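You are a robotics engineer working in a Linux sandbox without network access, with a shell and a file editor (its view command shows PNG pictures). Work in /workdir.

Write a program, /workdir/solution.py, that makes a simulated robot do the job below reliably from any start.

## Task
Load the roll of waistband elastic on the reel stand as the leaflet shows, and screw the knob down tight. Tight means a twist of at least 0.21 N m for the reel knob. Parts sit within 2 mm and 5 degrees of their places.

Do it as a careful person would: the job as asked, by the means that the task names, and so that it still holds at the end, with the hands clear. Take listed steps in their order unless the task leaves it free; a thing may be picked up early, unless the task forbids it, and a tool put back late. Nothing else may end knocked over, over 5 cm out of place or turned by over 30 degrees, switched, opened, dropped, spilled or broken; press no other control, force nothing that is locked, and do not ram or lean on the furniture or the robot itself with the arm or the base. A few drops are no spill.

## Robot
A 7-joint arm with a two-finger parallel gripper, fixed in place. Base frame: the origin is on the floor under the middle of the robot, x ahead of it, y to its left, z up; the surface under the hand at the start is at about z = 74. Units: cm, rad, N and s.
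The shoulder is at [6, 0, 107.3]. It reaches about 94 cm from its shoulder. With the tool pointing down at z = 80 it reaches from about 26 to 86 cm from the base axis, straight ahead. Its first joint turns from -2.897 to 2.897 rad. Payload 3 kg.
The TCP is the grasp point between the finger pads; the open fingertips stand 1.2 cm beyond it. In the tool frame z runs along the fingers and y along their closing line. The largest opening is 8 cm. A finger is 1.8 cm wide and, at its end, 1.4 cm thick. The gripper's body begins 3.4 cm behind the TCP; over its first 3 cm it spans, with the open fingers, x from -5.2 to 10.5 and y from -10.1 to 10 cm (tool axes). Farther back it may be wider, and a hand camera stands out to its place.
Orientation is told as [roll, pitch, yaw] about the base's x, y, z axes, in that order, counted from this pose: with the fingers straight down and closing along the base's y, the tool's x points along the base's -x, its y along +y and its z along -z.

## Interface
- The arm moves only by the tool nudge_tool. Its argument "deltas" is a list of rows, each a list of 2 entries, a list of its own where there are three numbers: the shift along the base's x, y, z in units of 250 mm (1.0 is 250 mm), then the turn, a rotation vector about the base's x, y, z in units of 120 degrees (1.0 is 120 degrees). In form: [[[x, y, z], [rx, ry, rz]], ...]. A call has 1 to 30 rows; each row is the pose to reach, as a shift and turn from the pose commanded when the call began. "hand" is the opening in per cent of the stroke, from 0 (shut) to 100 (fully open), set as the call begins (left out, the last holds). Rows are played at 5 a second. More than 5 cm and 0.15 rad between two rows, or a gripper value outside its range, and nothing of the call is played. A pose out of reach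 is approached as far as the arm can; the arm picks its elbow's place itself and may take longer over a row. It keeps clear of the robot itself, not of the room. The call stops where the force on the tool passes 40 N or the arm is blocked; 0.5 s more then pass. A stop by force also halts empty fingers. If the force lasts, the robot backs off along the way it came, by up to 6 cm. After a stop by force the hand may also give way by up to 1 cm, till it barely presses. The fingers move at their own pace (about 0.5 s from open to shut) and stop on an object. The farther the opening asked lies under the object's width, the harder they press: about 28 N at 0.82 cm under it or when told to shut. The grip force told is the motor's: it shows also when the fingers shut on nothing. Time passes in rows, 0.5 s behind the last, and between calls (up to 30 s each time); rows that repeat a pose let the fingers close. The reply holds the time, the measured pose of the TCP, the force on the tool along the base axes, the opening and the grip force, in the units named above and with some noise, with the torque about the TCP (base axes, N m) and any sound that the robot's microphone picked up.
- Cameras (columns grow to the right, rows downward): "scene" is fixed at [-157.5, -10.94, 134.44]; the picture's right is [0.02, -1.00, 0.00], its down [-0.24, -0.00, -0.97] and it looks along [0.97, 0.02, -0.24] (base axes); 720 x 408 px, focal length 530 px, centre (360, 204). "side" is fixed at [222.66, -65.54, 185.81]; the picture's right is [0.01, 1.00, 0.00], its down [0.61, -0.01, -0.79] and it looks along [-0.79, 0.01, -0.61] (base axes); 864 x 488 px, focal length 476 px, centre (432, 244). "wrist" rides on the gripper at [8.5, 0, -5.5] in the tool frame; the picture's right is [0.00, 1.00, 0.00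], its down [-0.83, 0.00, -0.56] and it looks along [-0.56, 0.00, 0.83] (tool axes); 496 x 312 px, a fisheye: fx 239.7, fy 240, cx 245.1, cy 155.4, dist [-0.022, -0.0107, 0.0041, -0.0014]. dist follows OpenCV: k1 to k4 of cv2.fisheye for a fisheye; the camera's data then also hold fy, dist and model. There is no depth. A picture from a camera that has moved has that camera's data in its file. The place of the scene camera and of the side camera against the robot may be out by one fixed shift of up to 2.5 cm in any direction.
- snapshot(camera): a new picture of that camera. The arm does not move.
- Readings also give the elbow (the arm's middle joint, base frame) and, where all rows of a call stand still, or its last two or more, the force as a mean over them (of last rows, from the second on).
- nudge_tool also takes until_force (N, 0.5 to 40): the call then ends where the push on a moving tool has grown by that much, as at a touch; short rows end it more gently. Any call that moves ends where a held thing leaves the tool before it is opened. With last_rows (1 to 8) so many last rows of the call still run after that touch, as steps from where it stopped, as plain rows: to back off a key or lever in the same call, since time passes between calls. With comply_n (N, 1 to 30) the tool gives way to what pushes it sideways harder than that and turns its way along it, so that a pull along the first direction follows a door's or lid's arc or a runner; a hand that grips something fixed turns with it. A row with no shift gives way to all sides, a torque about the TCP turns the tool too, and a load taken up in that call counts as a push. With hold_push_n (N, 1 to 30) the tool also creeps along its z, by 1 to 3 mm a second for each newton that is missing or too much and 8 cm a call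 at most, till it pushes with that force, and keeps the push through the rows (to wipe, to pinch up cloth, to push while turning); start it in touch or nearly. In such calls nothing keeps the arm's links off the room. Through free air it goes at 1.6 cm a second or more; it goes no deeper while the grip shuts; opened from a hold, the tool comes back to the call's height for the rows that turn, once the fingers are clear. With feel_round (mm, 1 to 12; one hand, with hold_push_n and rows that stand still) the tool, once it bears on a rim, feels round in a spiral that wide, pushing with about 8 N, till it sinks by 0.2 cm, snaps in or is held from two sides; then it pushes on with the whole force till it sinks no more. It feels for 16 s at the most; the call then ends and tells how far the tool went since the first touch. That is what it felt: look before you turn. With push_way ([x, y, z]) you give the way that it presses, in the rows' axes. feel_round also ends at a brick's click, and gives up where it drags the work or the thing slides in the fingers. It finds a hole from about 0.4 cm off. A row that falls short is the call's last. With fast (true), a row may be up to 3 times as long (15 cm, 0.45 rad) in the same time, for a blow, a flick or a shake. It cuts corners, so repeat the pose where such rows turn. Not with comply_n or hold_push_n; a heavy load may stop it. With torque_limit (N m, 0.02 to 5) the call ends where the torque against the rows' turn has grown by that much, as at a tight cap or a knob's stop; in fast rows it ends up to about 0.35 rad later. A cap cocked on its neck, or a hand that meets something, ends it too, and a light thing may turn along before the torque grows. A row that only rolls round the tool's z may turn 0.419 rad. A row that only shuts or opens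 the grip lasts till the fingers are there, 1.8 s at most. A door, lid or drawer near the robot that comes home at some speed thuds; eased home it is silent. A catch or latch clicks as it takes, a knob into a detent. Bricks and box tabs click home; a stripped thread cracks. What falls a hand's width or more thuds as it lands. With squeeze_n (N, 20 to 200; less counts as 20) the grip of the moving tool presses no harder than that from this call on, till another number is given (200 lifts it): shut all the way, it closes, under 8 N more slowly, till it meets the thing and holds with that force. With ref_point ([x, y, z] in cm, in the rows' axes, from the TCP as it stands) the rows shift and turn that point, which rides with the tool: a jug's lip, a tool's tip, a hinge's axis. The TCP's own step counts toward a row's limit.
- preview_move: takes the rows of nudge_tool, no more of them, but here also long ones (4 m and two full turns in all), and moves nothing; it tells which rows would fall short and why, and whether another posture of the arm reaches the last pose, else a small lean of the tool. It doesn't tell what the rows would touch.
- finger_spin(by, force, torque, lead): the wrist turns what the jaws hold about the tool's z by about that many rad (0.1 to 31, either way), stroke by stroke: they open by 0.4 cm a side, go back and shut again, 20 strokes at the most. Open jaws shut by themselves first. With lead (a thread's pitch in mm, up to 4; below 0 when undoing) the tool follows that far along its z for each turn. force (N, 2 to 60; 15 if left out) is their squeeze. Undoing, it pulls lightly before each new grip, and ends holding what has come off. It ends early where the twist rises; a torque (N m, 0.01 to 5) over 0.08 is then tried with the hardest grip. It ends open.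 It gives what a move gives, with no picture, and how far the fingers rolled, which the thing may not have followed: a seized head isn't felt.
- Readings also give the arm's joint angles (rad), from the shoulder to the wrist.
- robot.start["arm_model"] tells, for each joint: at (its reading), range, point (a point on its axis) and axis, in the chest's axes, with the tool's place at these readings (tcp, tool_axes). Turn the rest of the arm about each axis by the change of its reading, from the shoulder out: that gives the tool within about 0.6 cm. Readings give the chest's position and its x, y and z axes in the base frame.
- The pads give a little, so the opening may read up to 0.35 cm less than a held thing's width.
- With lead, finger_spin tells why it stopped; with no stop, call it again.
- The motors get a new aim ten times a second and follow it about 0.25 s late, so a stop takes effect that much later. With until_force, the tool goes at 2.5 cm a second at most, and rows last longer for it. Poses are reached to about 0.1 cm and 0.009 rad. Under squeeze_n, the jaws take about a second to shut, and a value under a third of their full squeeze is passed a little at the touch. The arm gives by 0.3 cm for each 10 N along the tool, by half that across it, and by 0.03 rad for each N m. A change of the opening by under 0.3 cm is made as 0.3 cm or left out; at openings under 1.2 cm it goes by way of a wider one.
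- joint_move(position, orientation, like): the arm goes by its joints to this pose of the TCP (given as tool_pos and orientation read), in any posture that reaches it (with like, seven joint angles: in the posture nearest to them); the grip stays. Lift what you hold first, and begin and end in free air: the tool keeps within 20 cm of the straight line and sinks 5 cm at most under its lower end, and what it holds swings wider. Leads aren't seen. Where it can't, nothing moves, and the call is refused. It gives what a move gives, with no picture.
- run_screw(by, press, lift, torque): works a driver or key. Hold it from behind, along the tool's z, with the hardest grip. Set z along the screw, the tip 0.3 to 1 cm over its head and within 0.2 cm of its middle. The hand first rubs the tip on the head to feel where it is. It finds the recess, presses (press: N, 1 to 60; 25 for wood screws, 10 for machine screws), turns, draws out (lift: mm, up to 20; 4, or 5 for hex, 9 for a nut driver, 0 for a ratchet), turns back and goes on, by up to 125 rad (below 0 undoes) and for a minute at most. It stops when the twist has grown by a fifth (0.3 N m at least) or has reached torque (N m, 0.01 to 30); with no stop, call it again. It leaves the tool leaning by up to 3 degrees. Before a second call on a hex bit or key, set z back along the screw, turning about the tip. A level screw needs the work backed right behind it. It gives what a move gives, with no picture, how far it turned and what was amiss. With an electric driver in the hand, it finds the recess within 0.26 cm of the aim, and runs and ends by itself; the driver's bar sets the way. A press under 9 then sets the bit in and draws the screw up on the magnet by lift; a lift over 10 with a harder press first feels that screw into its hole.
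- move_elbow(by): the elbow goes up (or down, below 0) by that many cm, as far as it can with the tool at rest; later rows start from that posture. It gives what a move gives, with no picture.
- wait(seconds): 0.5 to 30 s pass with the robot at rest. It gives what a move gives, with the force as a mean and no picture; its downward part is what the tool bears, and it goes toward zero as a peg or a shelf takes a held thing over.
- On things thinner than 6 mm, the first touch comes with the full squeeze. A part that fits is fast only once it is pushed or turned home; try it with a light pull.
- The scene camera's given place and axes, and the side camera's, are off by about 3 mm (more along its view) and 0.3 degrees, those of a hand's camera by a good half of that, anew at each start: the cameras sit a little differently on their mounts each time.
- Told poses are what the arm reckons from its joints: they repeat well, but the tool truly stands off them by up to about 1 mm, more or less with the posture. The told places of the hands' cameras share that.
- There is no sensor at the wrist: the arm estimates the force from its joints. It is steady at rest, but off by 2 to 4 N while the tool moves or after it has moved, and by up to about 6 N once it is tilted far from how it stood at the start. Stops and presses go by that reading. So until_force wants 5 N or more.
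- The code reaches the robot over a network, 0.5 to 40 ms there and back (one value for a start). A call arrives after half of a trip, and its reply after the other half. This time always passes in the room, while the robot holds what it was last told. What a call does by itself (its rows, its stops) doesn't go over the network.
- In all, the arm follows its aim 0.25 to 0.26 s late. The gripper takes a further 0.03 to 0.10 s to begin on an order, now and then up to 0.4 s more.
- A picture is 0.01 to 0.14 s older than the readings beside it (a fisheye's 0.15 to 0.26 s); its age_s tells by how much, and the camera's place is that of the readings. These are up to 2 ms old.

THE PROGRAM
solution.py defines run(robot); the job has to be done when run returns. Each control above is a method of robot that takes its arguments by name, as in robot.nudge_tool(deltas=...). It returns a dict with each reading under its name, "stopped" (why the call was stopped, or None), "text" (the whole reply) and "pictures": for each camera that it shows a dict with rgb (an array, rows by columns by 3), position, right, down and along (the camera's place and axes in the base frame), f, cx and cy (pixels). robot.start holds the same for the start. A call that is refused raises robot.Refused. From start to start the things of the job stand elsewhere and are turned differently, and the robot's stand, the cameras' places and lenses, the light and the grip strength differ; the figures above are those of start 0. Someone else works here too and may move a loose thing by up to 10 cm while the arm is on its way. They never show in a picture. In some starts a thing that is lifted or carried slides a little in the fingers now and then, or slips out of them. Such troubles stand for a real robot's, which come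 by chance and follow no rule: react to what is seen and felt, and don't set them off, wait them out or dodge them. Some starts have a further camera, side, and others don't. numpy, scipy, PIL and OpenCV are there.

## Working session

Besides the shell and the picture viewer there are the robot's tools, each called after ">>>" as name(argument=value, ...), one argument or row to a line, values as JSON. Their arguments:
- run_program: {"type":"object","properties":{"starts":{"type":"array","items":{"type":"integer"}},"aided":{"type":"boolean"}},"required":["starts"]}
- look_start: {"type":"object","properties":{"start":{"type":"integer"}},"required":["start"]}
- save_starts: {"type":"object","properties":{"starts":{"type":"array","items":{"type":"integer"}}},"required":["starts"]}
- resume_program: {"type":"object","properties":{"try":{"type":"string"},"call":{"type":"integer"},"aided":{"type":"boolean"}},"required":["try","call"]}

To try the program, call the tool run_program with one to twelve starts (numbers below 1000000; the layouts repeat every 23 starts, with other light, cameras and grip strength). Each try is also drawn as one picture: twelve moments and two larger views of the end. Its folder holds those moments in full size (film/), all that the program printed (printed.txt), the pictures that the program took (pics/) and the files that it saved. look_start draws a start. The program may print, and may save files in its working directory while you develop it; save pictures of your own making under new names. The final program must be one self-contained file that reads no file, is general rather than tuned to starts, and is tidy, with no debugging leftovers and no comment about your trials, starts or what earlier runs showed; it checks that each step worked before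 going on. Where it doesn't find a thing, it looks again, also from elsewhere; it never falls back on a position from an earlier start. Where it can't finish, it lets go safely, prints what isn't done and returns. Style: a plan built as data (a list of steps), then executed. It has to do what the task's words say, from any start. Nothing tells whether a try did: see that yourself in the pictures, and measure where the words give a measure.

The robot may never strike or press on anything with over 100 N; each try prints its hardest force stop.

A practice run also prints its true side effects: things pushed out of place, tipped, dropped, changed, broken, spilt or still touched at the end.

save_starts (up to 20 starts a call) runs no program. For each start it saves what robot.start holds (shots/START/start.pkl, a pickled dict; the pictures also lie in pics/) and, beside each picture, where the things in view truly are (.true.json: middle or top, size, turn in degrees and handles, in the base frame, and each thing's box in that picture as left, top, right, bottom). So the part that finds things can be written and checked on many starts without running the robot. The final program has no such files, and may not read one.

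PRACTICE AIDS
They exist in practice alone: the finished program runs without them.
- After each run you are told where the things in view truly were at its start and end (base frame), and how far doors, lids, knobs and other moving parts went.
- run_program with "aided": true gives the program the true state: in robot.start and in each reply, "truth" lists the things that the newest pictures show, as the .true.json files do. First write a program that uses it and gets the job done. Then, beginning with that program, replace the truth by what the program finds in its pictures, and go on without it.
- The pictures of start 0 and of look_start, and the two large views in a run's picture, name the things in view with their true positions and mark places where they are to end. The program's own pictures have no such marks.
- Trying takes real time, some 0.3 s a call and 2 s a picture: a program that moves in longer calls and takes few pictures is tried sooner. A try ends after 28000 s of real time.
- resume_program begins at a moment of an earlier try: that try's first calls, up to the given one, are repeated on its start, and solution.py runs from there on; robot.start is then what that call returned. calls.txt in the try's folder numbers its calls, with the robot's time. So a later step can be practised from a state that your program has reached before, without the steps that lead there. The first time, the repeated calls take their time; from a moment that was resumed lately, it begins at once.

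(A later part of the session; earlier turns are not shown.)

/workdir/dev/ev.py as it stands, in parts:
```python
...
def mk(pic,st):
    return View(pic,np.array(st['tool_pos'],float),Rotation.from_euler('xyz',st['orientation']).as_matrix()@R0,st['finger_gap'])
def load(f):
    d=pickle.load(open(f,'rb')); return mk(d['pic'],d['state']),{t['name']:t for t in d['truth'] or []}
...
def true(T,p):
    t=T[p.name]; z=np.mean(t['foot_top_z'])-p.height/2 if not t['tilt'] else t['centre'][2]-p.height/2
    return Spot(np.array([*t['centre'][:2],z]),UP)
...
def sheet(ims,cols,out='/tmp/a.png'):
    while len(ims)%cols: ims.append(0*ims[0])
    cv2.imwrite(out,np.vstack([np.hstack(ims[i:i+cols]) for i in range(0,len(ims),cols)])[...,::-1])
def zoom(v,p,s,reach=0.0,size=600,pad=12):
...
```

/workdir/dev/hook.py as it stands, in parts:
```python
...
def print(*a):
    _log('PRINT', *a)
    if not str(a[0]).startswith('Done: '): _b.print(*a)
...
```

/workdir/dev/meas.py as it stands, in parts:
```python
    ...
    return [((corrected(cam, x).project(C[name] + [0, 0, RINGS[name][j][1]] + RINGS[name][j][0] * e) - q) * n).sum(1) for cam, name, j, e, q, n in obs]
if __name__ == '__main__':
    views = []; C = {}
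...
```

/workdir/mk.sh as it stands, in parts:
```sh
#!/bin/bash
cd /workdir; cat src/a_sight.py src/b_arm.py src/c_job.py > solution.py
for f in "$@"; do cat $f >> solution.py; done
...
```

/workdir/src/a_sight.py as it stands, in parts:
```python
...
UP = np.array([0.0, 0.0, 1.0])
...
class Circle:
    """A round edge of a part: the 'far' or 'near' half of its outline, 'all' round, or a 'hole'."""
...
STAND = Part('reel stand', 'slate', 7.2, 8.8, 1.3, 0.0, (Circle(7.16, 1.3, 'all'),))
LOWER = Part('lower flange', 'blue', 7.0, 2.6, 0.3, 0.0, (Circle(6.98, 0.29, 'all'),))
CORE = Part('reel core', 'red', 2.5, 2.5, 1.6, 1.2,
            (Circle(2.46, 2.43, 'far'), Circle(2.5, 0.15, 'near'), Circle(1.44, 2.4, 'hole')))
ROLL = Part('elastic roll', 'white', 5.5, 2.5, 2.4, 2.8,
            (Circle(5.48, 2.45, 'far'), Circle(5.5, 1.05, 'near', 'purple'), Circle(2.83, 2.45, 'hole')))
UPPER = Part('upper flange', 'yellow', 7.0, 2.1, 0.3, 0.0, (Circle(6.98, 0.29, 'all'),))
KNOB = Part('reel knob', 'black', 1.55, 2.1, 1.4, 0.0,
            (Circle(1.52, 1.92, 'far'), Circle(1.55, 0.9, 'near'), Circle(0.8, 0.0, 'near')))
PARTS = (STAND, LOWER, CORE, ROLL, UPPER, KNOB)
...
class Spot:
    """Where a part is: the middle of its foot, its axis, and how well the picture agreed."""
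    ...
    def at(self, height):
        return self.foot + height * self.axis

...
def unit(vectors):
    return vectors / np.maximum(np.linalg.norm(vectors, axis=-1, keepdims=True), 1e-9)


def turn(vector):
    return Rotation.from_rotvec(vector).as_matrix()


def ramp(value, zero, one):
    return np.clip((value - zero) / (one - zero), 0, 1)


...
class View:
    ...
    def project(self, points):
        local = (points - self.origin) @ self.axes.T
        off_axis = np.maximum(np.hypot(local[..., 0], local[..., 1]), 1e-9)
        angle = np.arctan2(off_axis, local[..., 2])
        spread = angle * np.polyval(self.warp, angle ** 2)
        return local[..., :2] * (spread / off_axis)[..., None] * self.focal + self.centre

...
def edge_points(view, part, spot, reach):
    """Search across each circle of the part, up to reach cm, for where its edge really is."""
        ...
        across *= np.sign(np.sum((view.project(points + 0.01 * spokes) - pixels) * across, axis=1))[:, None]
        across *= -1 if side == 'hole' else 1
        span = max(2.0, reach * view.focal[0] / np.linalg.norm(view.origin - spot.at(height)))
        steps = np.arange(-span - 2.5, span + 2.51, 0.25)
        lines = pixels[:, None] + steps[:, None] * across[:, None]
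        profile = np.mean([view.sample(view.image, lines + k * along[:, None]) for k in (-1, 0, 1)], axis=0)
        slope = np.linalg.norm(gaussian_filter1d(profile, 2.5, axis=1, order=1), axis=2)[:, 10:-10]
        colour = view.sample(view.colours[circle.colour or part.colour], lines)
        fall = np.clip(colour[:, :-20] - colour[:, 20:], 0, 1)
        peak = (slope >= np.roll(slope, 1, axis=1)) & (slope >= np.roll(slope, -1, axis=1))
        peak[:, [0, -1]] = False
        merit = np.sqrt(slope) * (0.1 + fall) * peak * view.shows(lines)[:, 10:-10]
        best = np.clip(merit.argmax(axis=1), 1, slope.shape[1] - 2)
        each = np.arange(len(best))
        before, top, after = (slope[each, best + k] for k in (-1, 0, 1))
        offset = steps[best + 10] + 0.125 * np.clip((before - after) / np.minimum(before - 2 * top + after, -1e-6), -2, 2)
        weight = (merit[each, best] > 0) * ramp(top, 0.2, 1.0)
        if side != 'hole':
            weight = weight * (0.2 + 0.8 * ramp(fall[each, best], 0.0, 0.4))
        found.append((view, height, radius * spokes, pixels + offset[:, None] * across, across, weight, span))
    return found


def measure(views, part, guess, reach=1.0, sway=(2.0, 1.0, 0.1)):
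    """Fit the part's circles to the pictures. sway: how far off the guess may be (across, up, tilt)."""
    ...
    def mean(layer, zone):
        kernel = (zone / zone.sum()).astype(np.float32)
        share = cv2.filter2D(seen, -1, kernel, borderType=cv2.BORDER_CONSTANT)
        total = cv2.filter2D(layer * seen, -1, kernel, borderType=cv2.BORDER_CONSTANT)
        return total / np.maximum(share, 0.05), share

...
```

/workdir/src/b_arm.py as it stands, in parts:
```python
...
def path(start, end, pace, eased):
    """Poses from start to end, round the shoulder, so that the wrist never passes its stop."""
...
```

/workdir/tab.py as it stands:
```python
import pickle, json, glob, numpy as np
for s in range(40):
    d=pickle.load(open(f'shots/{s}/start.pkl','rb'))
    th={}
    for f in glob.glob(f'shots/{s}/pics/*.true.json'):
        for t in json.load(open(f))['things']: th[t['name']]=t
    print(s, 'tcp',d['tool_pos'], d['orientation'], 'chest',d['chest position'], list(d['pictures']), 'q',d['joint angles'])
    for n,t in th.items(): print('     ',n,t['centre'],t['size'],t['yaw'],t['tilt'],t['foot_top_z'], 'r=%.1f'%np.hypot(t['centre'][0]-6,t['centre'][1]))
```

```bash
cd /workdir && sed -n 303,312p runs/010_start48/log.txt | cut -c1-230; grep -v "   fit" runs/010_start59/log.txt | tail -12 | cut -c1-230; grep "fit elastic" runs/010_start59/log.txt | tail -4; python3 tab.py | head -30 | cut -c1-250
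```

```text
   fit reel knob sight 1 [93.2  -7.66 74.28] tilt [0.11 0.01] q 0.42 moved [-0.7   0.23 -0.12] err [32.8  40.84 -0.52]
   fit reel knob sight 1 [ 69.39 -22.28  73.84] tilt [-0.35 -0.13] q 0.39 moved [-0.76 -0.64 -0.56] err [ 8.98 26.22 -0.96]
171.0 travel<pick<mount 5 {'hand': 52.5} [75.44, -4.43, 80.71] [-0.011, 0.003, -0.061] F [0.5, -1.6, 0.5] Mz -0.11 gap 4.22  
snap 44 look<look<confirm
   fit upper flange confirm 1 [75.59 -4.47 74.74] tilt [0.01 0.01] q 1.00 moved [ 0.02  0.02 -0.01] err [ 0.09  0.03 -0.06]
   fit upper flange confirm 2 [75.59 -4.48 74.74] tilt [0.05 0.01] q 1.00 moved [ 0.01  0.01 -0.01] err [ 0.09  0.02 -0.06]
173.9 creep<pick<mount 12 {'until_force': 7} [75.47, -4.46, 76.35] [-0.011, 0.003, -0.061] F [-0.5, -2.4, 1.5] Mz -0.09 gap 4.22 STOP stopped in row 12: the force on the tool changed by as much as was asked; the commanded pose now
PRINT Trying again: the fingers met something on the way to the upper flange.
174.9 open_to<free_hand<mount 1 {'hand': 59.0} [75.47, -4.46, 76.36] [-0.011, 0.003, -0.061] F [-0.1, -2.4, 1.6] Mz -0.1 gap 4.7  
176.2 free_hand<mount<<module> 4 {} [75.48, -4.44, 80.33] [-0.011, 0.003, -0.061] F [0.5, -1.6, -0.1] Mz -0.07 gap 4.7  
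      TRUE reel core [64.7, -40.5, 78.8] tilt 0 yaw -76.0 [77.5, 80.0] in hand [-0.01 -0.15  0.83]
snap 20 look<thread_on<mount
74.0 open_to<let_go<mount 1 {'hand': 75.5} [64.79, -40.32, 79.63] [-0.009, -0.004, -0.6] F [0.7, 1.3, -0.5] Mz 0.18 gap 6.04  
      TRUE reel core [64.7, -40.5, 78.5] tilt 0 yaw -76.0 [77.3, 79.8] 
76.3 let_go<mount<<module> 9 {} [64.81, -40.33, 88.79] [-0.009, -0.004, -0.6] F [1.7, 0.7, -1.5] Mz 0.05 gap 6.04  
77.5 travel<go_over<is_home 3 {'hand': 100} [64.81, -40.34, 88.78] [-0.002, 0.002, -0.6] F [1.7, 0.6, -0.6] Mz 0.14 gap 8.0  
snap 21 look<look<is_home
PRINT Done: put the core over its hub.
82.4 travel<go_over<close_look 21 {'hand': 100} [63.37, -54.34, 86.8] [0.0, -0.002, -2.327] F [1.3, 2.3, -0.9] Mz 0.18 gap 8.0  
snap 22 look<look<close_look
PRINT Stopped: the elastic roll is out of reach. Not done: put the roll over the core; put the upper flange on; start the knob on the stud.
camera error [-0.02  0.01  0.03]
   fit elastic roll sight 1 [ 63.37 -62.48  74.43] tilt [ 2.33 -1.76] q 0.23 moved [-0.03 -1.44  0.03] err [-6.97 -1.42 -0.37]
   fit elastic roll sight 1 [ 55.54 -42.23  74.3 ] tilt [-0.64  1.26] q 0.21 moved [ 0.13  0.07 -0.1 ] err [-14.88  18.9   -0.5 ]
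   fit elastic roll sight 1 [ 70.6  -61.15  74.74] tilt [ 0.44 -2.59] q 0.63 moved [0.05 0.11 0.34] err [ 0.21 -0.1  -0.07]
   fit elastic roll sight 1 [ 76.33 -56.16  73.84] tilt [5.86 3.92] q 0.24 moved [ 0.28 -0.15 -0.56] err [ 6.05  5.02 -0.97]
0 tcp [-14.26, 36.57, 111.39] [0.0, -0.002, 0.0] chest [-0.01, 0.0, 107.3] ['scene', 'wrist', 'side'] q [0.962, -0.764, 0.911, 2.36, 0.593, 1.354, 1.569]
      reel stand [23.8, 65.2, 78.4] [14.4, 14.4, 8.8] -11.0 0 [74.0, 82.8] r=67.6
      lower flange [-2.0, 56.4, 76.1] [14.0, 14.0, 2.6] -128.0 0 [74.8, 77.4] r=57.0
      reel core [38.5, 61.2, 76.0] [5.0, 5.0, 2.5] 166.0 0 [74.8, 77.3] r=69.3
      elastic roll [40.8, 73.5, 76.0] [11.1, 11.1, 2.5] -87.0 0 [74.8, 77.3] r=81.3
      upper flange [4.5, 75.5, 75.8] [14.0, 14.0, 2.1] 0.0 0 [74.8, 76.9] r=75.5
      reel knob [47.0, 63.1, 75.8] [3.2, 3.2, 2.1] -144.0 0 [74.8, 76.9] r=75.3
1 tcp [-18.93, 44.67, 109.26] [0.0, 0.0, 0.002] chest [0.01, -0.01, 107.29] ['scene', 'wrist', 'side'] q [0.333, -1.213, 1.208, 2.058, 1.082, 1.7, 1.316]
      reel stand [24.4, 69.8, 78.4] [14.4, 14.4, 8.8] 0.0 0 [74.0, 82.8] r=72.2
      lower flange [-2.5, 60.8, 76.1] [14.0, 14.0, 2.6] 42.0 0 [74.8, 77.4] r=61.4
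      reel core [39.3, 67.0, 76.0] [5.0, 5.0, 2.5] 121.0 0 [74.8, 77.3] r=74.8
      elastic roll [41.2, 80.5, 76.0] [11.1, 11.1, 2.5] 25.0 0 [74.8, 77.3] r=87.9
      upper flange [4.5, 80.5, 75.8] [14.0, 14.0, 2.1] 0.0 0 [74.8, 76.9] r=80.5
      reel knob [47.6, 65.9, 75.8] [3.2, 3.2, 2.1] -177.0 0 [74.8, 76.9] r=77.9
2 tcp [39.22, -20.65, 106.88] [0.002, 0.002, 0.0] chest [0.0, -0.0, 107.3] ['scene', 'wrist', 'side'] q [-0.215, -0.503, -0.318, 2.555, -0.173, 1.075, -0.412]
      reel stand [63.9, -25.1, 78.4] [14.4, 14.4, 8.8] -94.0 0 [74.0, 82.8] r=63.1
      lower flange [59.5, -4.5, 76.1] [14.0, 14.0, 2.6] -90.0 0 [74.8, 77.4] r=53.7
      reel core [58.5, -41.0, 76.0] [5.0, 5.0, 2.5] -90.0 0 [74.8, 77.3] r=66.6
      elastic roll [73.0, -54.1, 75.9] [11.1, 11.1, 2.5] 166.0 7 [73.8, 78.0] r=86.1
      upper flange [75.5, -4.5, 75.8] [14.0, 14.0, 2.1] -90.0 0 [74.8, 76.9] r=69.6
      reel knob [60.4, -48.5, 75.8] [3.2, 3.2, 2.1] 8.0 0 [74.8, 76.9] r=72.9
3 tcp [48.13, 5.99, 104.07] [0.0, 0.0, 0.0] chest [0.0, -0.0, 107.3] ['scene', 'wrist', 'side'] q [0.127, -0.332, 0.014, 2.508, 0.005, 0.965, 0.138]
      reel stand [58.6, -23.5, 78.4] [14.4, 14.4, 8.8] -97.0 0 [74.0, 82.8] r=57.6
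      lower flange [52.5, 3.9, 76.1] [14.0, 14.0, 2.6] -94.0 0 [74.8, 77.4] r=46.7
      reel core [54.8, -38.4, 76.0] [5.0, 5.0, 2.5] 67.0 0 [74.8, 77.3] r=62.1
      elastic roll [66.1, -51.3, 76.0] [11.1, 11.1, 2.5] -72.0 0 [74.8, 77.3] r=79.0
      upper flange [70.5, -4.5, 75.8] [14.0, 14.0, 2.1] -90.0 0 [74.8, 76.9] r=64.7
      reel knob [53.0, -46.8, 75.8] [3.2, 3.2, 2.1] -93.0 0 [74.8, 76.9] r=66.3
      flange board [62.5, -4.5, 74.4] [17.0, 31.0, 0.8] -90.0 0 [74.0, 74.8] r=56.7
4 tcp [39.83, 9.89, 110.45] [0.002, 0.0, 0.002] chest [0.0, 0.0, 107.29] ['scene', 'wrist', 'side'] q [0.267, -0.642, 0.014, 2.588, 0.01, 1.196, 0.274]Traceback (most recent call last):
  File "/workdir/tab.py", line 7, in <module>
    print(s, 'tcp',d['tool_pos'], d['orientation'], 'chest',d['chest position'], list(d['pictures']), 'q',d['joint angles'])
    ~~~~~^^^^^^^^^^^^^^^^^^^^^^^^^^^^^^^^^^^^^^^^^^^^^^^^^^^^^^^^^^^^^^^^^^^^^^^^^^^^^^^^^^^^^^^^^^^^^^^^^^^^^^^^^^^^^^^^^^^
BrokenPipeError: [Errno 32] Broken pipe
```

```bash
cd /workdir && cat dev/bundle.py && cat > /tmp/z1.py <<'E'
import sys; sys.path.insert(0,'/workdir/dev')
from ev import *
ims=[]
for f,p in (('010_start59/snap_022',ROLL),('010_start46/snap_036',ROLL),('010_start46/snap_043',ROLL),('010_start46/snap_056',KNOB),('010_start46/snap_058',KNOB),('010_start46/snap_061',KNOB)):
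    v,T=load(f'/workdir/runs/{f}.pkl')
    t=T[p.name]; g=Spot(np.array([*t['centre'][:2],t['foot_top_z'][0]]),UP)
    s=measure([v],p,g,0.5,(1,0.5,0.03)); print(f,s.foot-g.foot,np.degrees(s.axis[:2]),s.quality)
    ims.append(zoom(v,p,s,size=520))
sheet(ims,3)
E
python3 /tmp/z1.py; grep -n "TRUE reel stand" runs/010_start61/log.txt; grep -n "PRINT" runs/010_start61/log.txt; grep -h "TRUE reel stand\|reel stand" runs/008_start20/printed.txt | head
```

```text
import sys; sys.path.insert(0,'/workdir/dev')
from ev import *
import copy, dataclasses
def corr(v,x):
    c=copy.copy(v); c.origin=v.origin+x[:3]@v.axes; c.axes=turn(x[3:6])@v.axes; return c
runs=sorted(glob.glob('/workdir/runs/009_*')); obs=[]; keys=[]
for ri,r in enumerate(runs):
    for f in sorted(glob.glob(r+'/snap_*')):
        if 'survey' in f or 'first' in f: continue
        v,T=load(f)
        for p in PARTS:
            if p.name not in T or T[p.name]['tilt']>0: continue
            if p is STAND and '61' in r[-2:]: continue
            t=true(T,p)
            if np.linalg.norm(v.origin-t.foot)>24: continue
            s=measure([v],p,t,0.5,(1,.5,.02))
            if s.quality<0.6: continue
            k=(ri,p.name)
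            if k not in [a for a,_ in keys]: keys.append((k,t.foot))
            for j,e in enumerate(p.edges):
                for view,h,arms,pix,ac,w,span in edge_points(v,dataclasses.replace(p,edges=(e,)),s,0):
                    a=unit(arms*[1,1,0]); obs.append((ri,v,[a for a,_ in keys].index(k),p,j,a[w>.5],pix[w>.5],ac[w>.5]))
E=[(p.name,j) for p in PARTS for j in range(len(p.edges))]
e0=np.array([e[:2] for p in PARTS for e in p.edges]); f0=np.array([f for _,f in keys]); n=len(runs)
def un(x): return x[:6*n].reshape(n,6), f0+x[6*n:6*n+3*len(keys)].reshape(-1,3), e0+x[6*n+3*len(keys):].reshape(-1,2)
def res(x,parts=False):
    C,F,e=un(x); out=[]
    for ri,v,k,p,j,a,pix,ac in obs:
        r,h=e[E.index((p.name,j))]
        out.append(((corr(v,C[ri]).project(F[k]+h*UP+r*a)-pix)*ac).sum(1))
    if parts: return out
    m=np.concatenate(out)/.4
    return np.r_[np.sign(m)*np.sqrt(np.log1p(m*m))*.4, ((F-f0)/[.06,.06,.04]).ravel(), (e-e0).ravel()/.3]
x=least_squares(res,np.zeros(6*n+3*len(keys)+2*len(E)),max_nfev=15).x
C,F,e=un(x)
for r,c in zip(runs,C): print(r[-8:],c[:3].round(3),np.degrees(c[3:]).round(2))
pickle.dump(dict(zip(runs,C)),open('/workdir/dev/cams.pkl','wb'))
out=res(x,True)
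for i,k in enumerate(E):
    m=np.concatenate([o for o,b in zip(out,obs) if (b[3].name,b[4])==k]); print(k,e[i].round(3),len(m),np.median(abs(m)).round(2),np.mean(abs(m)>1).round(2))
print((F-f0).std(0),(F-f0).mean(0))
010_start59/snap_022 [ 0.20745412  0.13932705 -0.03979913] [-0.16040783 -0.02534687] 0.7837822043220608
010_start46/snap_036 [-0.02608842  0.1326828  -0.07918708] [2.36189656 1.64025922] 0.7179934145930227
010_start46/snap_043 [-0.29650383  0.15311661  0.05325878] [0.72795257 0.38788257] 0.813190273616271
010_start46/snap_056 [-0.21298428 -0.06534343 -0.0111726 ] [-0.19550699  0.36987295] 0.9844108657139945
010_start46/snap_058 [-0.23676758 -0.14680968  0.15040424] [-0.47765643 -0.83755716] 0.6362007876833982
010_start46/snap_061 [-0.19121982  0.04911236  0.04472252] [-0.68093733 -0.59897923] 0.8065789709008456
1:      TRUE reel stand [58.4, -32.7, 78.4] tilt 0 yaw -89.0 [74.0, 82.8] 
34:PRINT Done: look over the table.
48:PRINT Done: check the hand camera.
56:PRINT Done: measure the stand.
118:PRINT Done: put the lower flange on the spindle.
170:PRINT Done: put the core over its hub.
212:PRINT Done: put the roll over the core.
257:PRINT Done: put the upper flange on.
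291:PRINT Done: start the knob on the stud.
```

View /tmp/a.png

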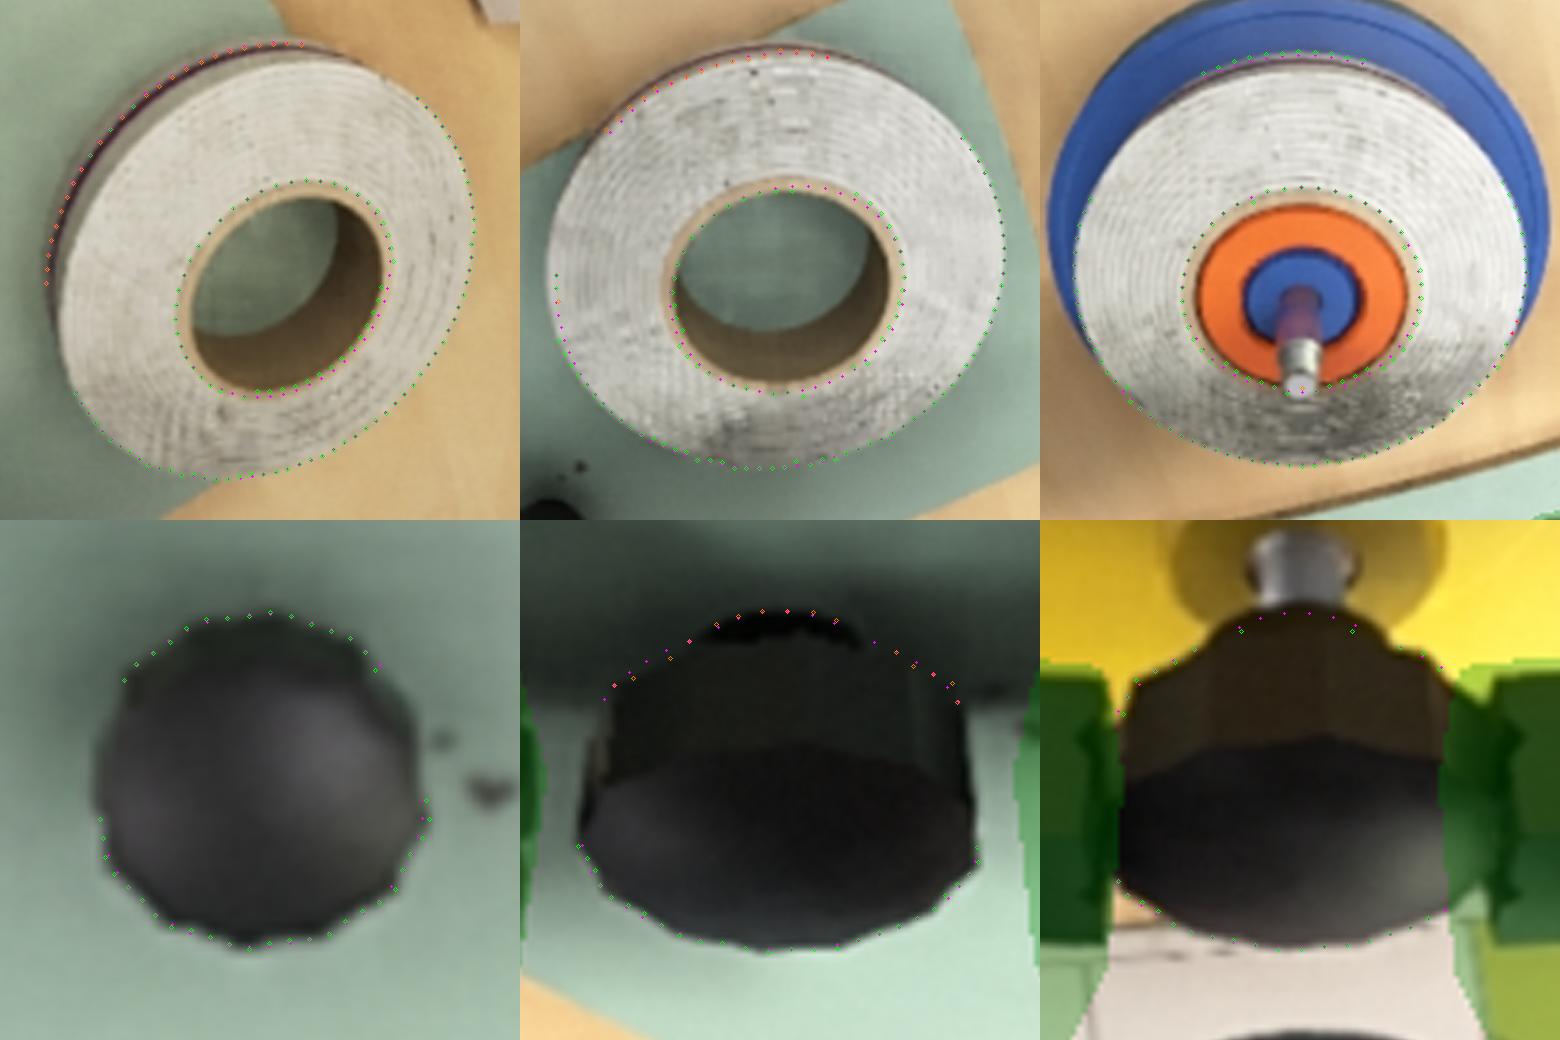

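```bash
cd /workdir && python3 - <<'E'
import re
s=open('src/a_sight.py').read()
s=s.replace("""        fall = np.clip(colour[:, :-20] - colour[:, 20:], 0, 1)
""","""        fall = np.clip(colour[:, :-20] - colour[:, 20:], 0, 1) if side != 'hole' else np.ones_like(slope)
""")
s=s.replace("""        weight = (merit[each, best] > 0) * ramp(top, 0.2, 1.0)
        if side != 'hole':
            weight = weight * (0.2 + 0.8 * ramp(fall[each, best], 0.0, 0.4))
""","""        weight = (merit[each, best] > 0) * ramp(top, 0.2, 1.0) * (0.2 + 0.8 * ramp(fall[each, best], 0.0, 0.4))
""")
open('src/a_sight.py','w').write(s)
E
cat > dev/evalfit.py <<'E'
import sys; sys.path.insert(0,'/workdir/dev')
from ev import *
import dataclasses
def snaps(pat):
    for f in sorted(glob.glob(f'/workdir/runs/{pat}/snap_*.pkl')):
        d=pickle.load(open(f,'rb'))
        if not d.get('truth'): continue
        pic=dict(d['pic'])
        if d.get('err') is not None: pic['position']=pic['position']+d['err']@np.array([pic['right'],pic['down'],pic['along']])
        yield f,d,mk(pic,d['state']),{t['name']:t for t in d['truth']}
if __name__=='__main__':
    S=list(snaps('010_*'))
    bias={}
    for f,d,v,T in S:
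        for p in (LOWER,UPPER):
            if p.name in T and not T[p.name]['tilt'] and np.linalg.norm(v.origin-true(T,p).foot)<22:
                s=measure([v],p,true(T,p),0.4,(1,.5,.02))
                if s.quality>.9: bias.setdefault(f.split('/')[-2],[]).append(s.foot-true(T,p).foot)
    bias={k:np.mean(b,0) for k,b in bias.items()}; print(bias)
    def test(p,who):
        out={}
        rng=np.random.default_rng(0)
        for f,d,v,T in S:
            if p.name not in T or T[p.name]['tilt']>1 or not any(w in d['who'] for w in who): continue
            t=true(T,p); dist=np.linalg.norm(v.origin-t.foot)
            if 'survey' not in d['who'] and dist>26: continue
            if 'line_up' in d['who'] and d['held']!=p.name: continue
            if 'is_home' in d['who'] and T.get('upper flange') and T['upper flange']['centre'][2]>79: continue
            g=Spot(t.foot+rng.normal(0,.2,3),UP)
            s=measure([v],p,g,1.0,(2,.5,.03) if dist>30 else (2,1,.1))
            k=[w for w in who if w in d['who']][0]
            out.setdefault(k,[]).append(np.r_[s.at(p.face)-t.at(p.face)-bias[f.split('/')[-2]],np.degrees(s.axis[:2]),s.quality])
        for k,a in out.items():
            a=np.array(a); print('  %-10s n%2d'%(k,len(a)),'xy %.2f z %+.2f±%.2f tilt %.1f q %.2f min %.2f'%(np.sqrt((a[:,:2]**2).sum(1).mean()),a[:,2].mean(),a[:,2].std(),np.sqrt((a[:,3:5]**2).sum(1).mean()),a[:,5].mean(),a[:,5].min()))
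    W=('survey','close_look','confirm','line_up','is_home')
    far=Circle(5.48,2.45,'far')
    for c in ((far,Circle(5.5,1.05,'near','purple'),Circle(2.55,2.45,'hole')),(far,Circle(2.55,2.45,'hole')),(far,Circle(2.6,2.45,'hole')),(far,Circle(5.5,1.05,'near','black'),Circle(2.55,2.45,'hole')),(far,Circle(5.5,1.45,'near'),Circle(2.55,2.45,'hole'))):
        print(c[1:]); test(dataclasses.replace(ROLL,circles=c),W)
    print('core'); test(CORE,W); print('knob'); test(KNOB,W)
E
python3 dev/evalfit.py
```

```text
{'010_start46': array([-0.13348823, -0.02253364, -0.02717216]), '010_start48': array([ 0.09398413,  0.04634136, -0.09529428]), '010_start59': array([ 0.04576136,  0.10832597, -0.02742773]), '010_start61': array([ 0.02553596, -0.05537459,  0.03622341])}
(Circle(radius=5.5, height=1.05, side='near', colour='purple'), Circle(radius=2.55, height=2.45, side='hole', colour=''))
  survey     n 6 xy 0.33 z -0.07±0.16 tilt 0.5 q 0.72 min 0.63
  confirm    n21 xy 0.30 z +0.07±0.16 tilt 0.5 q 0.24 min 0.00
  close_look n 9 xy 0.21 z +0.12±0.18 tilt 0.9 q 0.59 min 0.00
  line_up    n 4 xy 0.08 z -0.00±0.04 tilt 0.9 q 0.77 min 0.71
  is_home    n 3 xy 0.07 z -0.02±0.03 tilt 1.3 q 0.84 min 0.81
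(Circle(radius=2.55, height=2.45, side='hole', colour=''),)
  survey     n 6 xy 0.32 z -0.15±0.15 tilt 0.7 q 0.98 min 0.94
  confirm    n21 xy 0.31 z +0.06±0.16 tilt 0.5 q 0.20 min 0.00
  close_look n 9 xy 0.43 z +0.15±0.21 tilt 1.6 q 0.50 min 0.00
  line_up    n 4 xy 0.17 z -0.04±0.04 tilt 0.9 q 0.82 min 0.79
  is_home    n 3 xy 0.07 z -0.02±0.03 tilt 1.3 q 0.91 min 0.88
(Circle(radius=2.6, height=2.45, side='hole', colour=''),)
  survey     n 6 xy 0.35 z -0.19±0.16 tilt 0.9 q 0.98 min 0.94
  confirm    n21 xy 0.32 z +0.05±0.17 tilt 0.6 q 0.20 min 0.00
  close_look n 9 xy 0.62 z -0.01±0.52 tilt 1.2 q 0.53 min 0.00
  line_up    n 4 xy 0.22 z -0.07±0.01 tilt 0.7 q 0.82 min 0.80
  is_home    n 3 xy 0.11 z -0.04±0.03 tilt 1.7 q 0.93 min 0.91
(Circle(radius=5.5, height=1.05, side='near', colour='black'), Circle(radius=2.55, height=2.45, side='hole', colour=''))
  survey     n 6 xy 0.47 z +0.04±0.21 tilt 0.5 q 0.77 min 0.67
  confirm    n21 xy 0.30 z +0.06±0.16 tilt 0.5 q 0.20 min 0.00
  close_look n 9 xy 0.21 z +0.12±0.18 tilt 0.9 q 0.57 min 0.00
  line_up    n 4 xy 0.11 z -0.00±0.04 tilt 1.0 q 0.66 min 0.60
  is_home    n 3 xy 0.07 z -0.02±0.03 tilt 1.3 q 0.83 min 0.81
(Circle(radius=5.5, height=1.45, side='near', colour=''), Circle(radius=2.55, height=2.45, side='hole', colour=''))
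  survey     n 6 xy 0.44 z -0.17±0.22 tilt 0.8 q 0.73 min 0.69
  confirm    n21 xy 0.30 z +0.06±0.16 tilt 0.4 q 0.24 min 0.00
  close_look n 9 xy 0.22 z +0.13±0.19 tilt 0.7 q 0.60 min 0.00
  line_up    n 4 xy 0.08 z -0.02±0.05 tilt 0.6 q 0.75 min 0.70
  is_home    n 3 xy 0.06 z -0.01±0.03 tilt 1.3 q 0.88 min 0.83
core
  survey     n 8 xy 0.30 z -0.41±0.12 tilt 0.6 q 0.99 min 0.95
  close_look n18 xy 0.24 z +0.04±0.16 tilt 0.8 q 0.52 min 0.00
  confirm    n36 xy 0.23 z +0.01±0.13 tilt 0.3 q 0.42 min 0.00
  line_up    n18 xy 0.05 z -0.01±0.02 tilt 0.4 q 0.98 min 0.93
  is_home    n10 xy 0.16 z +0.22±0.19 tilt 1.2 q 0.85 min 0.71
knob
  survey     n 8 xy 0.32 z -0.33±0.13 tilt 0.6 q 0.99 min 0.94
  close_look n11 xy 0.16 z -0.15±0.07 tilt 1.5 q 0.90 min 0.60
  confirm    n22 xy 1.15 z +0.30±0.68 tilt 5.7 q 0.53 min 0.00
  line_up    n 8 xy 0.23 z +0.17±0.14 tilt 4.0 q 0.80 min 0.72
```

```bash
cd /workdir && python3 - <<'E'
s=open('dev/evalfit.py').read()
s=s.replace("if 'survey' not in d['who'] and dist>26: continue","if 'survey' not in d['who'] and np.linalg.norm((d['state']['tool_pos']-t.foot)[:2])>(10 if p is ROLL else 3): continue\n            if 'is_home' in d['who'] and p is CORE and T.get('elastic roll',{'centre':[0,0,0]})['centre'][2]>78: continue")
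s=s.replace("(2,.5,.03) if dist>30 else (2,1,.1))","(2,.5,.03) if dist>30 else (1,.5,.01) if p is KNOB or 'is_home' in d['who'] else (2,1,.1))")
s=s[:s.index("    for c in ((far")]+"""    for c in ((far,Circle(5.5,1.05,'near','purple'),Circle(2.55,2.45,'hole')),(far,Circle(2.5,2.45,'hole')),(far,Circle(2.53,2.5,'hole')),(far,Circle(5.5,1.45,'near'),Circle(2.53,2.48,'hole'))):
        print(c[1:]); test(dataclasses.replace(ROLL,circles=c),W)
    print('core'); test(CORE,W)
    print('core no hole'); test(dataclasses.replace(CORE,circles=CORE.circles[:2]),W)
    print('knob'); test(KNOB,W)
"""
open('dev/evalfit.py','w').write(s)
E
python3 dev/evalfit.py
```

```text
{'010_start46': array([-0.13348823, -0.02253364, -0.02717216]), '010_start48': array([ 0.09398413,  0.04634136, -0.09529428]), '010_start59': array([ 0.04576136,  0.10832597, -0.02742773]), '010_start61': array([ 0.02553596, -0.05537459,  0.03622341])}
(Circle(radius=5.5, height=1.05, side='near', colour='purple'), Circle(radius=2.55, height=2.45, side='hole', colour=''))
  survey     n 6 xy 0.29 z -0.11±0.10 tilt 0.5 q 0.72 min 0.64
  close_look n 1 xy 0.04 z -0.02±0.00 tilt 1.3 q 0.87 min 0.87
  is_home    n 3 xy 0.07 z -0.05±0.03 tilt 0.6 q 0.86 min 0.82
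(Circle(radius=2.5, height=2.45, side='hole', colour=''),)
  survey     n 6 xy 0.29 z -0.09±0.10 tilt 0.5 q 0.98 min 0.95
  close_look n 1 xy 0.03 z -0.03±0.00 tilt 0.7 q 0.83 min 0.83
  is_home    n 3 xy 0.05 z -0.06±0.03 tilt 0.3 q 0.87 min 0.85
(Circle(radius=2.53, height=2.5, side='hole', colour=''),)
  survey     n 6 xy 0.28 z -0.12±0.10 tilt 0.5 q 0.98 min 0.95
  close_look n 1 xy 0.02 z -0.03±0.00 tilt 0.9 q 0.95 min 0.95
  is_home    n 3 xy 0.06 z -0.05±0.04 tilt 0.4 q 0.89 min 0.87
(Circle(radius=5.5, height=1.45, side='near', colour=''), Circle(radius=2.53, height=2.48, side='hole', colour=''))
  survey     n 6 xy 0.33 z -0.09±0.14 tilt 0.4 q 0.72 min 0.63
  close_look n 1 xy 0.02 z -0.01±0.00 tilt 1.0 q 0.91 min 0.91
  is_home    n 3 xy 0.06 z -0.04±0.04 tilt 0.4 q 0.87 min 0.84
core
  survey     n 8 xy 0.26 z -0.33±0.12 tilt 0.7 q 0.99 min 0.96
  close_look n 8 xy 0.05 z +0.03±0.08 tilt 1.0 q 0.92 min 0.87
  confirm    n16 xy 0.04 z -0.01±0.03 tilt 0.4 q 0.95 min 0.85
  line_up    n18 xy 0.05 z -0.01±0.02 tilt 0.4 q 0.98 min 0.93
  is_home    n 7 xy 0.07 z +0.10±0.03 tilt 0.3 q 0.90 min 0.86
core no hole
  survey     n 8 xy 0.30 z -0.44±0.10 tilt 0.3 q 0.99 min 0.91
  close_look n 8 xy 0.05 z -0.01±0.07 tilt 1.8 q 0.98 min 0.95
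  confirm    n16 xy 0.05 z -0.01±0.04 tilt 1.0 q 0.97 min 0.85
  line_up    n18 xy 0.06 z -0.03±0.03 tilt 1.5 q 0.99 min 0.93
  is_home    n10 xy 0.60 z -0.24±0.47 tilt 0.1 q 0.86 min 0.59
knob
  survey     n 8 xy 0.25 z -0.35±0.08 tilt 0.6 q 0.99 min 0.94
  close_look n 3 xy 0.08 z -0.10±0.04 tilt 0.0 q 0.93 min 0.82
  confirm    n 6 xy 0.68 z +0.27±0.37 tilt 0.1 q 0.64 min 0.45
  line_up    n 8 xy 0.23 z +0.03±0.13 tilt 0.1 q 0.77 min 0.61
```

```bash
cd /workdir && sed -i 's/p is ROLL/p.name==ROLL.name/; s/p is CORE/p.name==CORE.name/; s/p is KNOB/p.name==KNOB.name/' dev/evalfit.py && cat > dev/bundle.py <<'E'
import sys; sys.path.insert(0,'/workdir/dev')
from evalfit import *
import copy
def corr(v,x):
    c=copy.copy(v); c.origin=v.origin+x[:3]@v.axes; c.axes=turn(x[3:6])@v.axes; return c
PS=list(PARTS); PS[3]=dataclasses.replace(ROLL,circles=(Circle(5.48,2.45,'far'),Circle(5.5,1.45,'near'),Circle(2.53,2.48,'hole')))
obs=[]; keys={}; runs=[]
for f,d,v,T in snaps(sys.argv[1]):
    r=f.split('/')[-2]
    if r not in runs: runs.append(r)
    for p in PS:
        if p.name not in T or T[p.name]['tilt']>0 or 'survey' in d['who']: continue
        t=true(T,p)
        if np.linalg.norm((d['state']['tool_pos']-t.foot)[:2])>(10 if p.radius>5 else 3): continue
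        if t.foot[2]>76 and d['held']!=p.name and p.radius<6: continue
        if p is STAND and d['held']: continue
        s=measure([v],p,t,0.25,(.1,.1,.005))
        if s.quality<0.5: continue
        k=(r,p.name,tuple(t.foot.round(1))); keys.setdefault(k,t.foot)
        for j,e in enumerate(p.circles):
            for view,h,arms,pix,ac,w,span in edge_points(v,dataclasses.replace(p,circles=(e,)),s,0.1):
                a=unit(arms*[1,1,0]); m=w>.15
                if p is KNOB and j==2: m&=(unit((v.origin-s.foot)*[1,1,0])@a.T)>0.7
                if p is KNOB and j==1: m&=(unit((v.origin-s.foot)*[1,1,0])@a.T)<0.85
                obs.append((runs.index(r),v,list(keys).index(k),p,j,a[m],pix[m],ac[m]))
E=[(p.name,j) for p in PS for j in range(len(p.circles))]
e0=np.array([[e.radius,e.height] for p in PS for e in p.circles]); f0=np.array(list(keys.values())); n=len(runs)
def un(x): return x[:9*n].reshape(n,9), f0+x[9*n:9*n+3*len(keys)].reshape(-1,3), e0+x[9*n+3*len(keys):].reshape(-1,2)
def res(x,parts=False):
    C,F,e=un(x); out=[]
    for ri,v,k,p,j,a,pix,ac in obs:
        r,h=e[E.index((p.name,j))]
        out.append(((corr(v,C[ri]).project(F[k]+C[ri,6:]+h*UP+r*a)-pix)*ac).sum(1))
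    if parts: return out
    m=np.concatenate(out)/.5
    return np.r_[np.sign(m)*np.sqrt(np.log1p(m*m))*.25, ((F-f0)/[.04,.04,.04]).ravel(), (e-e0).ravel()/.3, C[:,6:].ravel()/.1]
print(len(obs),len(keys))
x=least_squares(res,np.zeros(9*n+3*len(keys)+2*len(E)),max_nfev=8).x
C,F,e=un(x)
for r,c in zip(runs,C): print(r[-8:],c[:3].round(3),np.degrees(c[3:6]).round(2),c[6:].round(2))
out=res(x,True)
for i,k in enumerate(E):
    m=np.concatenate([o for o,b in zip(out,obs) if (b[3].name,b[4])==k]); print(k,e[i].round(3),len(m),np.median(abs(m)).round(2),np.mean(abs(m)>1).round(2))
print((F-f0).std(0),(F-f0).mean(0))
E
time python3 dev/bundle.py '010_*'; python3 dev/evalfit.py | head -26
```

```text
334 88
_start46 [ 0.012 -0.078  0.019] [ 0.23  0.12 -0.11] [-0.12 -0.03 -0.02]
_start48 [ 0.237 -0.019 -0.104] [ 0.01  1.03 -1.51] [0.   0.04 0.03]
_start59 [0.003 0.018 0.02 ] [ 0.03  0.13 -0.33] [0.05 0.08 0.  ]
_start61 [ 0.006 -0.035  0.056] [-0.02  0.09 -0.11] [ 0.01 -0.04 -0.03]
('reel stand', 0) [7.177 1.269] 384 0.12 0.0
('lower flange', 0) [6.971 0.282] 7713 0.23 0.1
('reel core', 0) [2.431 2.44 ] 785 0.21 0.04
('reel core', 1) [2.48  0.105] 567 0.18 0.01
('reel core', 2) [1.431 2.378] 1759 0.19 0.05
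('elastic roll', 0) [5.468 2.368] 493 0.2 0.03
('elastic roll', 1) [5.46  1.468] 190 0.17 0.14
('elastic roll', 2) [2.53  2.507] 362 0.15 0.0
('upper flange', 0) [6.991 0.26 ] 3038 0.22 0.04
('reel knob', 0) [1.516 1.926] 414 0.33 0.05
('reel knob', 1) [1.516 0.905] 155 0.45 0.12
('reel knob', 2) [ 0.85  -0.023] 77 0.22 0.1
[0.01859029 0.0219556  0.01285029] [-7.94601697e-05  9.29473137e-05 -3.52349500e-05]
{'010_start46': array([-0.13348823, -0.02253364, -0.02717216]), '010_start48': array([ 0.09398413,  0.04634136, -0.09529428]), '010_start59': array([ 0.04576136,  0.10832597, -0.02742773]), '010_start61': array([ 0.02553596, -0.05537459,  0.03622341])}
(Circle(radius=5.5, height=1.05, side='near', colour='purple'), Circle(radius=2.55, height=2.45, side='hole', colour=''))
  survey     n 6 xy 0.29 z -0.04±0.09 tilt 0.5 q 0.72 min 0.64
  close_look n 3 xy 0.07 z -0.02±0.01 tilt 1.1 q 0.89 min 0.85
  confirm    n 4 xy 0.07 z -0.04±0.03 tilt 1.1 q 0.80 min 0.71
  line_up    n 4 xy 0.08 z -0.00±0.04 tilt 0.9 q 0.77 min 0.71
  is_home    n 3 xy 0.07 z -0.05±0.04 tilt 0.6 q 0.86 min 0.83
(Circle(radius=2.5, height=2.45, side='hole', colour=''),)
  survey     n 6 xy 0.28 z -0.04±0.09 tilt 0.6 q 0.98 min 0.95
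  close_look n 3 xy 0.07 z -0.03±0.03 tilt 0.6 q 0.88 min 0.83
  confirm    n 4 xy 0.08 z -0.05±0.05 tilt 1.1 q 0.69 min 0.67
  line_up    n 4 xy 0.17 z -0.05±0.05 tilt 1.3 q 0.76 min 0.74
  is_home    n 3 xy 0.06 z -0.06±0.03 tilt 0.3 q 0.86 min 0.85
(Circle(radius=2.53, height=2.5, side='hole', colour=''),)
  survey     n 6 xy 0.28 z -0.07±0.09 tilt 0.5 q 0.98 min 0.95
  close_look n 3 xy 0.07 z -0.03±0.03 tilt 0.7 q 0.97 min 0.95
  confirm    n 4 xy 0.07 z -0.06±0.03 tilt 0.6 q 0.84 min 0.79
  line_up    n 4 xy 0.13 z -0.07±0.02 tilt 0.7 q 0.84 min 0.79
  is_home    n 3 xy 0.06 z -0.05±0.04 tilt 0.4 q 0.89 min 0.87
(Circle(radius=5.5, height=1.45, side='near', colour=''), Circle(radius=2.53, height=2.48, side='hole', colour=''))
  survey     n 6 xy 0.33 z -0.02±0.11 tilt 0.4 q 0.72 min 0.63
  close_look n 3 xy 0.07 z -0.03±0.03 tilt 0.8 q 0.91 min 0.90
  confirm    n 4 xy 0.07 z -0.05±0.02 tilt 0.7 q 0.82 min 0.80
  line_up    n 4 xy 0.10 z -0.05±0.01 tilt 0.5 q 0.83 min 0.81
  is_home    n 3 xy 0.06 z -0.04±0.04 tilt 0.4 q 0.87 min 0.84
core
real	0m46.773s
user	0m48.524s
sys	0m1.291s
```

```bash
cd /workdir && for s in 46 48 59 61; do echo == $s; grep "in hand" runs/010_start$s/log.txt | sed -E 's/ *TRUE ([a-z ]+) \[.*tilt ([0-9]+) .*in hand (.*)/\1 t\2 \3/' | awk '{k=$1$2; if(k!=p) printf "\n%s %s: ",$1,$2; p=k; $1="";$2=""; printf "%s;",$0}'; echo; done; grep -h -i "reel stand\|knob" runs/008_start20/printed.txt | cut -c1-200 | head -12; ls runs/008_start20 runs/010_start61 | grep -v snap
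```

```text
== 46

lower flange:   t0 [-0.02 -0.07 1.1 ];  t0 [ 0.06 -0.08 1.09];  t0 [-0. -0.04 1.11];
reel core:   t1 [-0.05 -0.07 0.9 ];  t0 [-0. -0.07 0.93];  t0 [-0.01 -0.06 0.88];  t0 [-0.08 -0.06 0.94];  t0 [-0.09 -0.1 0.91];  t0 [-0.11 0.02 0.91];  t4 [-0.02 -0.02 0.83];  t0 [ 0.02 -0.08 0.87];  t0 [ 0.05 -0.01 0.88];
elastic roll:   t3 [0.11 3.96 1.33];  t1 [0.07 3.94 1.33];  t1 [0.14 3.98 1.34];  t3 [-0.05 4.04 1.36];
upper flange:   t1 [-0.07 -0.06 0.88];  t0 [-0.05 -0.04 0.85];  t0 [-0.06 -0.02 0.84];
reel knob:   t0 [-0.06 -0.04 0.82];  t0 [-0.04 -0.08 0.77];  t0 [-0.14 -0.11 0.83];
== 48

lower flange:   t0 [ 0.11 -0.04 1.03];  t0 [ 0.08 -0.07 1.1 ];  t0 [0.11 0.04 1.08];
reel core:   t0 [-0.06 -3.84 5.26];  t1 [ 0.07 -0.01 0.84];  t0 [0.04 0.02 0.87];  t0 [0.05 0.02 0.91];  t5 [ 0.14 -0.01 0.86];  t1 [ 0.09 -0.02 0.93];  t0 [ 0.05 -0.04 0.91];
elastic roll:   t14 [-0.11 3.77 2.06];  t0 [-0.08 3.85 2.07];  t4 [-0.07 3.84 1.95];  t6 [-0.01 3.88 1.9 ];
upper flange:   t0 [ 0.04 -0.06 0.85];  t0 [-0.02 -0.04 0.91];  t0 [-0.02 -0.01 0.92];
reel knob:   t0 [ 0.02 -0.05 0.65];  t0 [-0.04 -0.02 0.64];  t0 [-0.05 0.02 0.71];
== 59

lower flange:   t1 [ 0.05 -0.06 1.02];  t0 [ 0.04 -0.11 1.05];  t0 [-0.01 -0.04 1.09];
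reel core:   t0 [-0.04 -0.03 0.83];  t0 [-0.03 -0.05 0.9 ];  t0 [-0.01 -0.15 0.83];
== 61

lower flange:   t0 [ 0.01 -0.08 1.64];  t1 [ 0.06 -0.01 1.63];
reel core:   t0 [ 0.01 -0.04 1.02];  t0 [ 0.06 -0.04 1.03];  t0 [-0.03 0. 0.98];
elastic roll:   t12 [0. 3.76 2.03];  t0 [-0.06 3.86 2.08];  t3 [-0.05 3.86 1.98];
upper flange:   t0 [-0.01 -0.04 0.95];  t0 [-0.01 -0.03 1.05];  t1 [0.04 0.05 1.01];
reel knob:   t0 [0.12 0. 0.66];  t0 [ 0.13 -0.01 0.67];  t0 [ 0.11 -0.04 0.75];
runs/008_start20:
calls.txt
film
film.png
pics
printed.txt
solution.py

runs/010_start61:
calls.txt
film
film.png
log.txt
pics
printed.txt
solution.py
```

```bash
cd /workdir && cut -c1-420 runs/008_start20/printed.txt | tail -14; grep -n "finger_spin" runs/007_start20/printed.txt | cut -c1-420; grep "TRUE lower" runs/010_start61/log.txt | tail -3; grep -h "feel_for_hole" runs/010_*/log.txt | sed -E 's/.*gap//' | cut -c1-250
```

```text
      q [-0.351, 0.473, -0.066, 2.049, 0.054, 0.625, -1.262] [3.84, -2.967] [('kno', 47.0, [60.4, -24.1, 83.6], 84.7), ('sta', -83.0, [60.4, -24.1, 78.4], 82.8), (' fl', -108.0, [60.4, -24.1, 80.8], 81.9)]
roll 0.10 {} -> [60.38, -24.1, 84.49] [0.003, 0.0, 0.705] F [-0.8, 1.4, -3.5] M [-0.03, 0.01, -0.04] gap 3.14 28.0 stop None t 143.5 {}
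      q [-0.333, 0.473, -0.084, 2.049, 0.07, 0.625, -1.169] [3.84, -3.142] [('kno', 41.0, [60.4, -24.1, 83.6], 84.7), ('sta', -83.0, [60.4, -24.1, 78.4], 82.8), (' fl', -108.0, [60.4, -24.1, 80.8], 81.9)]
roll 0.10 {} -> [60.38, -24.1, 84.49] [0.003, 0.0, 0.605] F [-2.6, 1.6, -2.5] M [-0.11, -0.1, -0.02] gap 3.14 27.3 stop None t 144.2 {}
      q [-0.316, 0.475, -0.101, 2.049, 0.084, 0.625, -1.079] [3.665, -3.316] [('kno', 36.0, [60.4, -24.1, 83.6], 84.7), ('sta', -83.0, [60.4, -24.1, 78.4], 82.8), (' fl', -108.0, [60.4, -24.1, 80.8], 81.9)]
roll 0.10 {} -> [60.38, -24.09, 84.48] [0.004, 0.0, 0.503] F [-1.0, 0.1, -0.9] M [0.11, -0.05, 0.05] gap 3.14 28.1 stop None t 144.9 {}
      q [-0.298, 0.475, -0.119, 2.049, 0.098, 0.625, -0.986] [3.665, -3.316] [('kno', 30.0, [60.4, -24.1, 83.6], 84.7), ('sta', -83.0, [60.4, -24.1, 78.4], 82.8), (' fl', -108.0, [60.4, -24.1, 80.8], 81.9)]
roll 0.10 {} -> [60.38, -24.09, 84.48] [0.003, 0.0, 0.4] F [-1.0, 0.2, -2.5] M [-0.06, -0.04, -0.09] gap 3.14 28.1 stop None t 145.7 {}
      q [-0.279, 0.476, -0.138, 2.049, 0.112, 0.625, -0.894] [3.491, -3.491] [('kno', 24.0, [60.4, -24.1, 83.6], 84.7), ('sta', -83.0, [60.4, -24.1, 78.4], 82.8), (' fl', -108.0, [60.4, -24.1, 80.8], 81.9)]
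roll 0.10 {} -> [60.38, -24.09, 84.48] [0.004, 0.0, 0.307] F [-1.3, 0.8, -3.1] M [-0.01, -0.03, 0.1] gap 3.14 27.6 stop None t 146.4 {}
      q [-0.264, 0.476, -0.154, 2.049, 0.126, 0.627, -0.808] [3.491, -3.491] [('kno', 19.0, [60.4, -24.1, 83.6], 84.7), ('sta', -83.0, [60.4, -24.1, 78.4], 82.8), (' fl', -108.0, [60.4, -24.1, 80.8], 81.9)]
go [ 60.41 -24.1   84.6 ] {'hand': 75.0} -> [60.4, -24.1, 84.62] [0.004, 0.0, 0.307] F [-0.1, 0.9, 0.8] M [-0.05, 0.25, 0.11] gap 6.02 0.1 stop None t 148.1 {}
go [ 60.41 -24.1   90.6 ] {} -> [60.38, -24.07, 90.58] [0.004, 0.0, 0.307] F [-2.0, 0.8, 0.4] M [-0.11, -0.03, -0.06] gap 6.02 0.1 stop None t 149.0 {}
[('kno', 19.0, [60.4, -24.1, 83.6], 84.6), ('sta', -83.0, [60.4, -24.1, 78.4], 82.8), (' fl', -108.0, [60.4, -24.1, 80.8], 81.9)]
      TRUE lower flange [51.6, -5.5, 76.0] tilt 6 yaw -24.0 [73.8, 78.3] 
      TRUE lower flange [58.3, -32.7, 84.6] tilt 0 yaw -48.0 [83.3, 86.0] in hand [ 0.01 -0.08  1.64]
      TRUE lower flange [58.4, -32.7, 78.4] tilt 1 yaw -47.0 [77.0, 79.8] in hand [ 0.06 -0.01  1.63]
 3.06  {'the tool went since the first touch': [-0.59, 0.17, -0.24]}
 3.06 STOP stopped in row 3: it sank and bears again, or is held from two sides; the commanded pose is now the measured one {'the tool went since the first touch': [0.0, 0.0, 0.0], 'stopped in row 3': 'it sank and bears again, or is held from two sid
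 3.22  {'the tool went since the first touch': [-0.28, -0.16, -0.13]}
 3.03  {'the tool went since the first touch': [-0.09, -0.05, 0.0]}
 3.11 STOP stopped in row 3: it sank and bears again, or is held from two sides; the commanded pose is now the measured one {'the tool went since the first touch': [-0.01, 0.0, 0.0], 'stopped in row 3': 'it sank and bears again, or is held from two s
```

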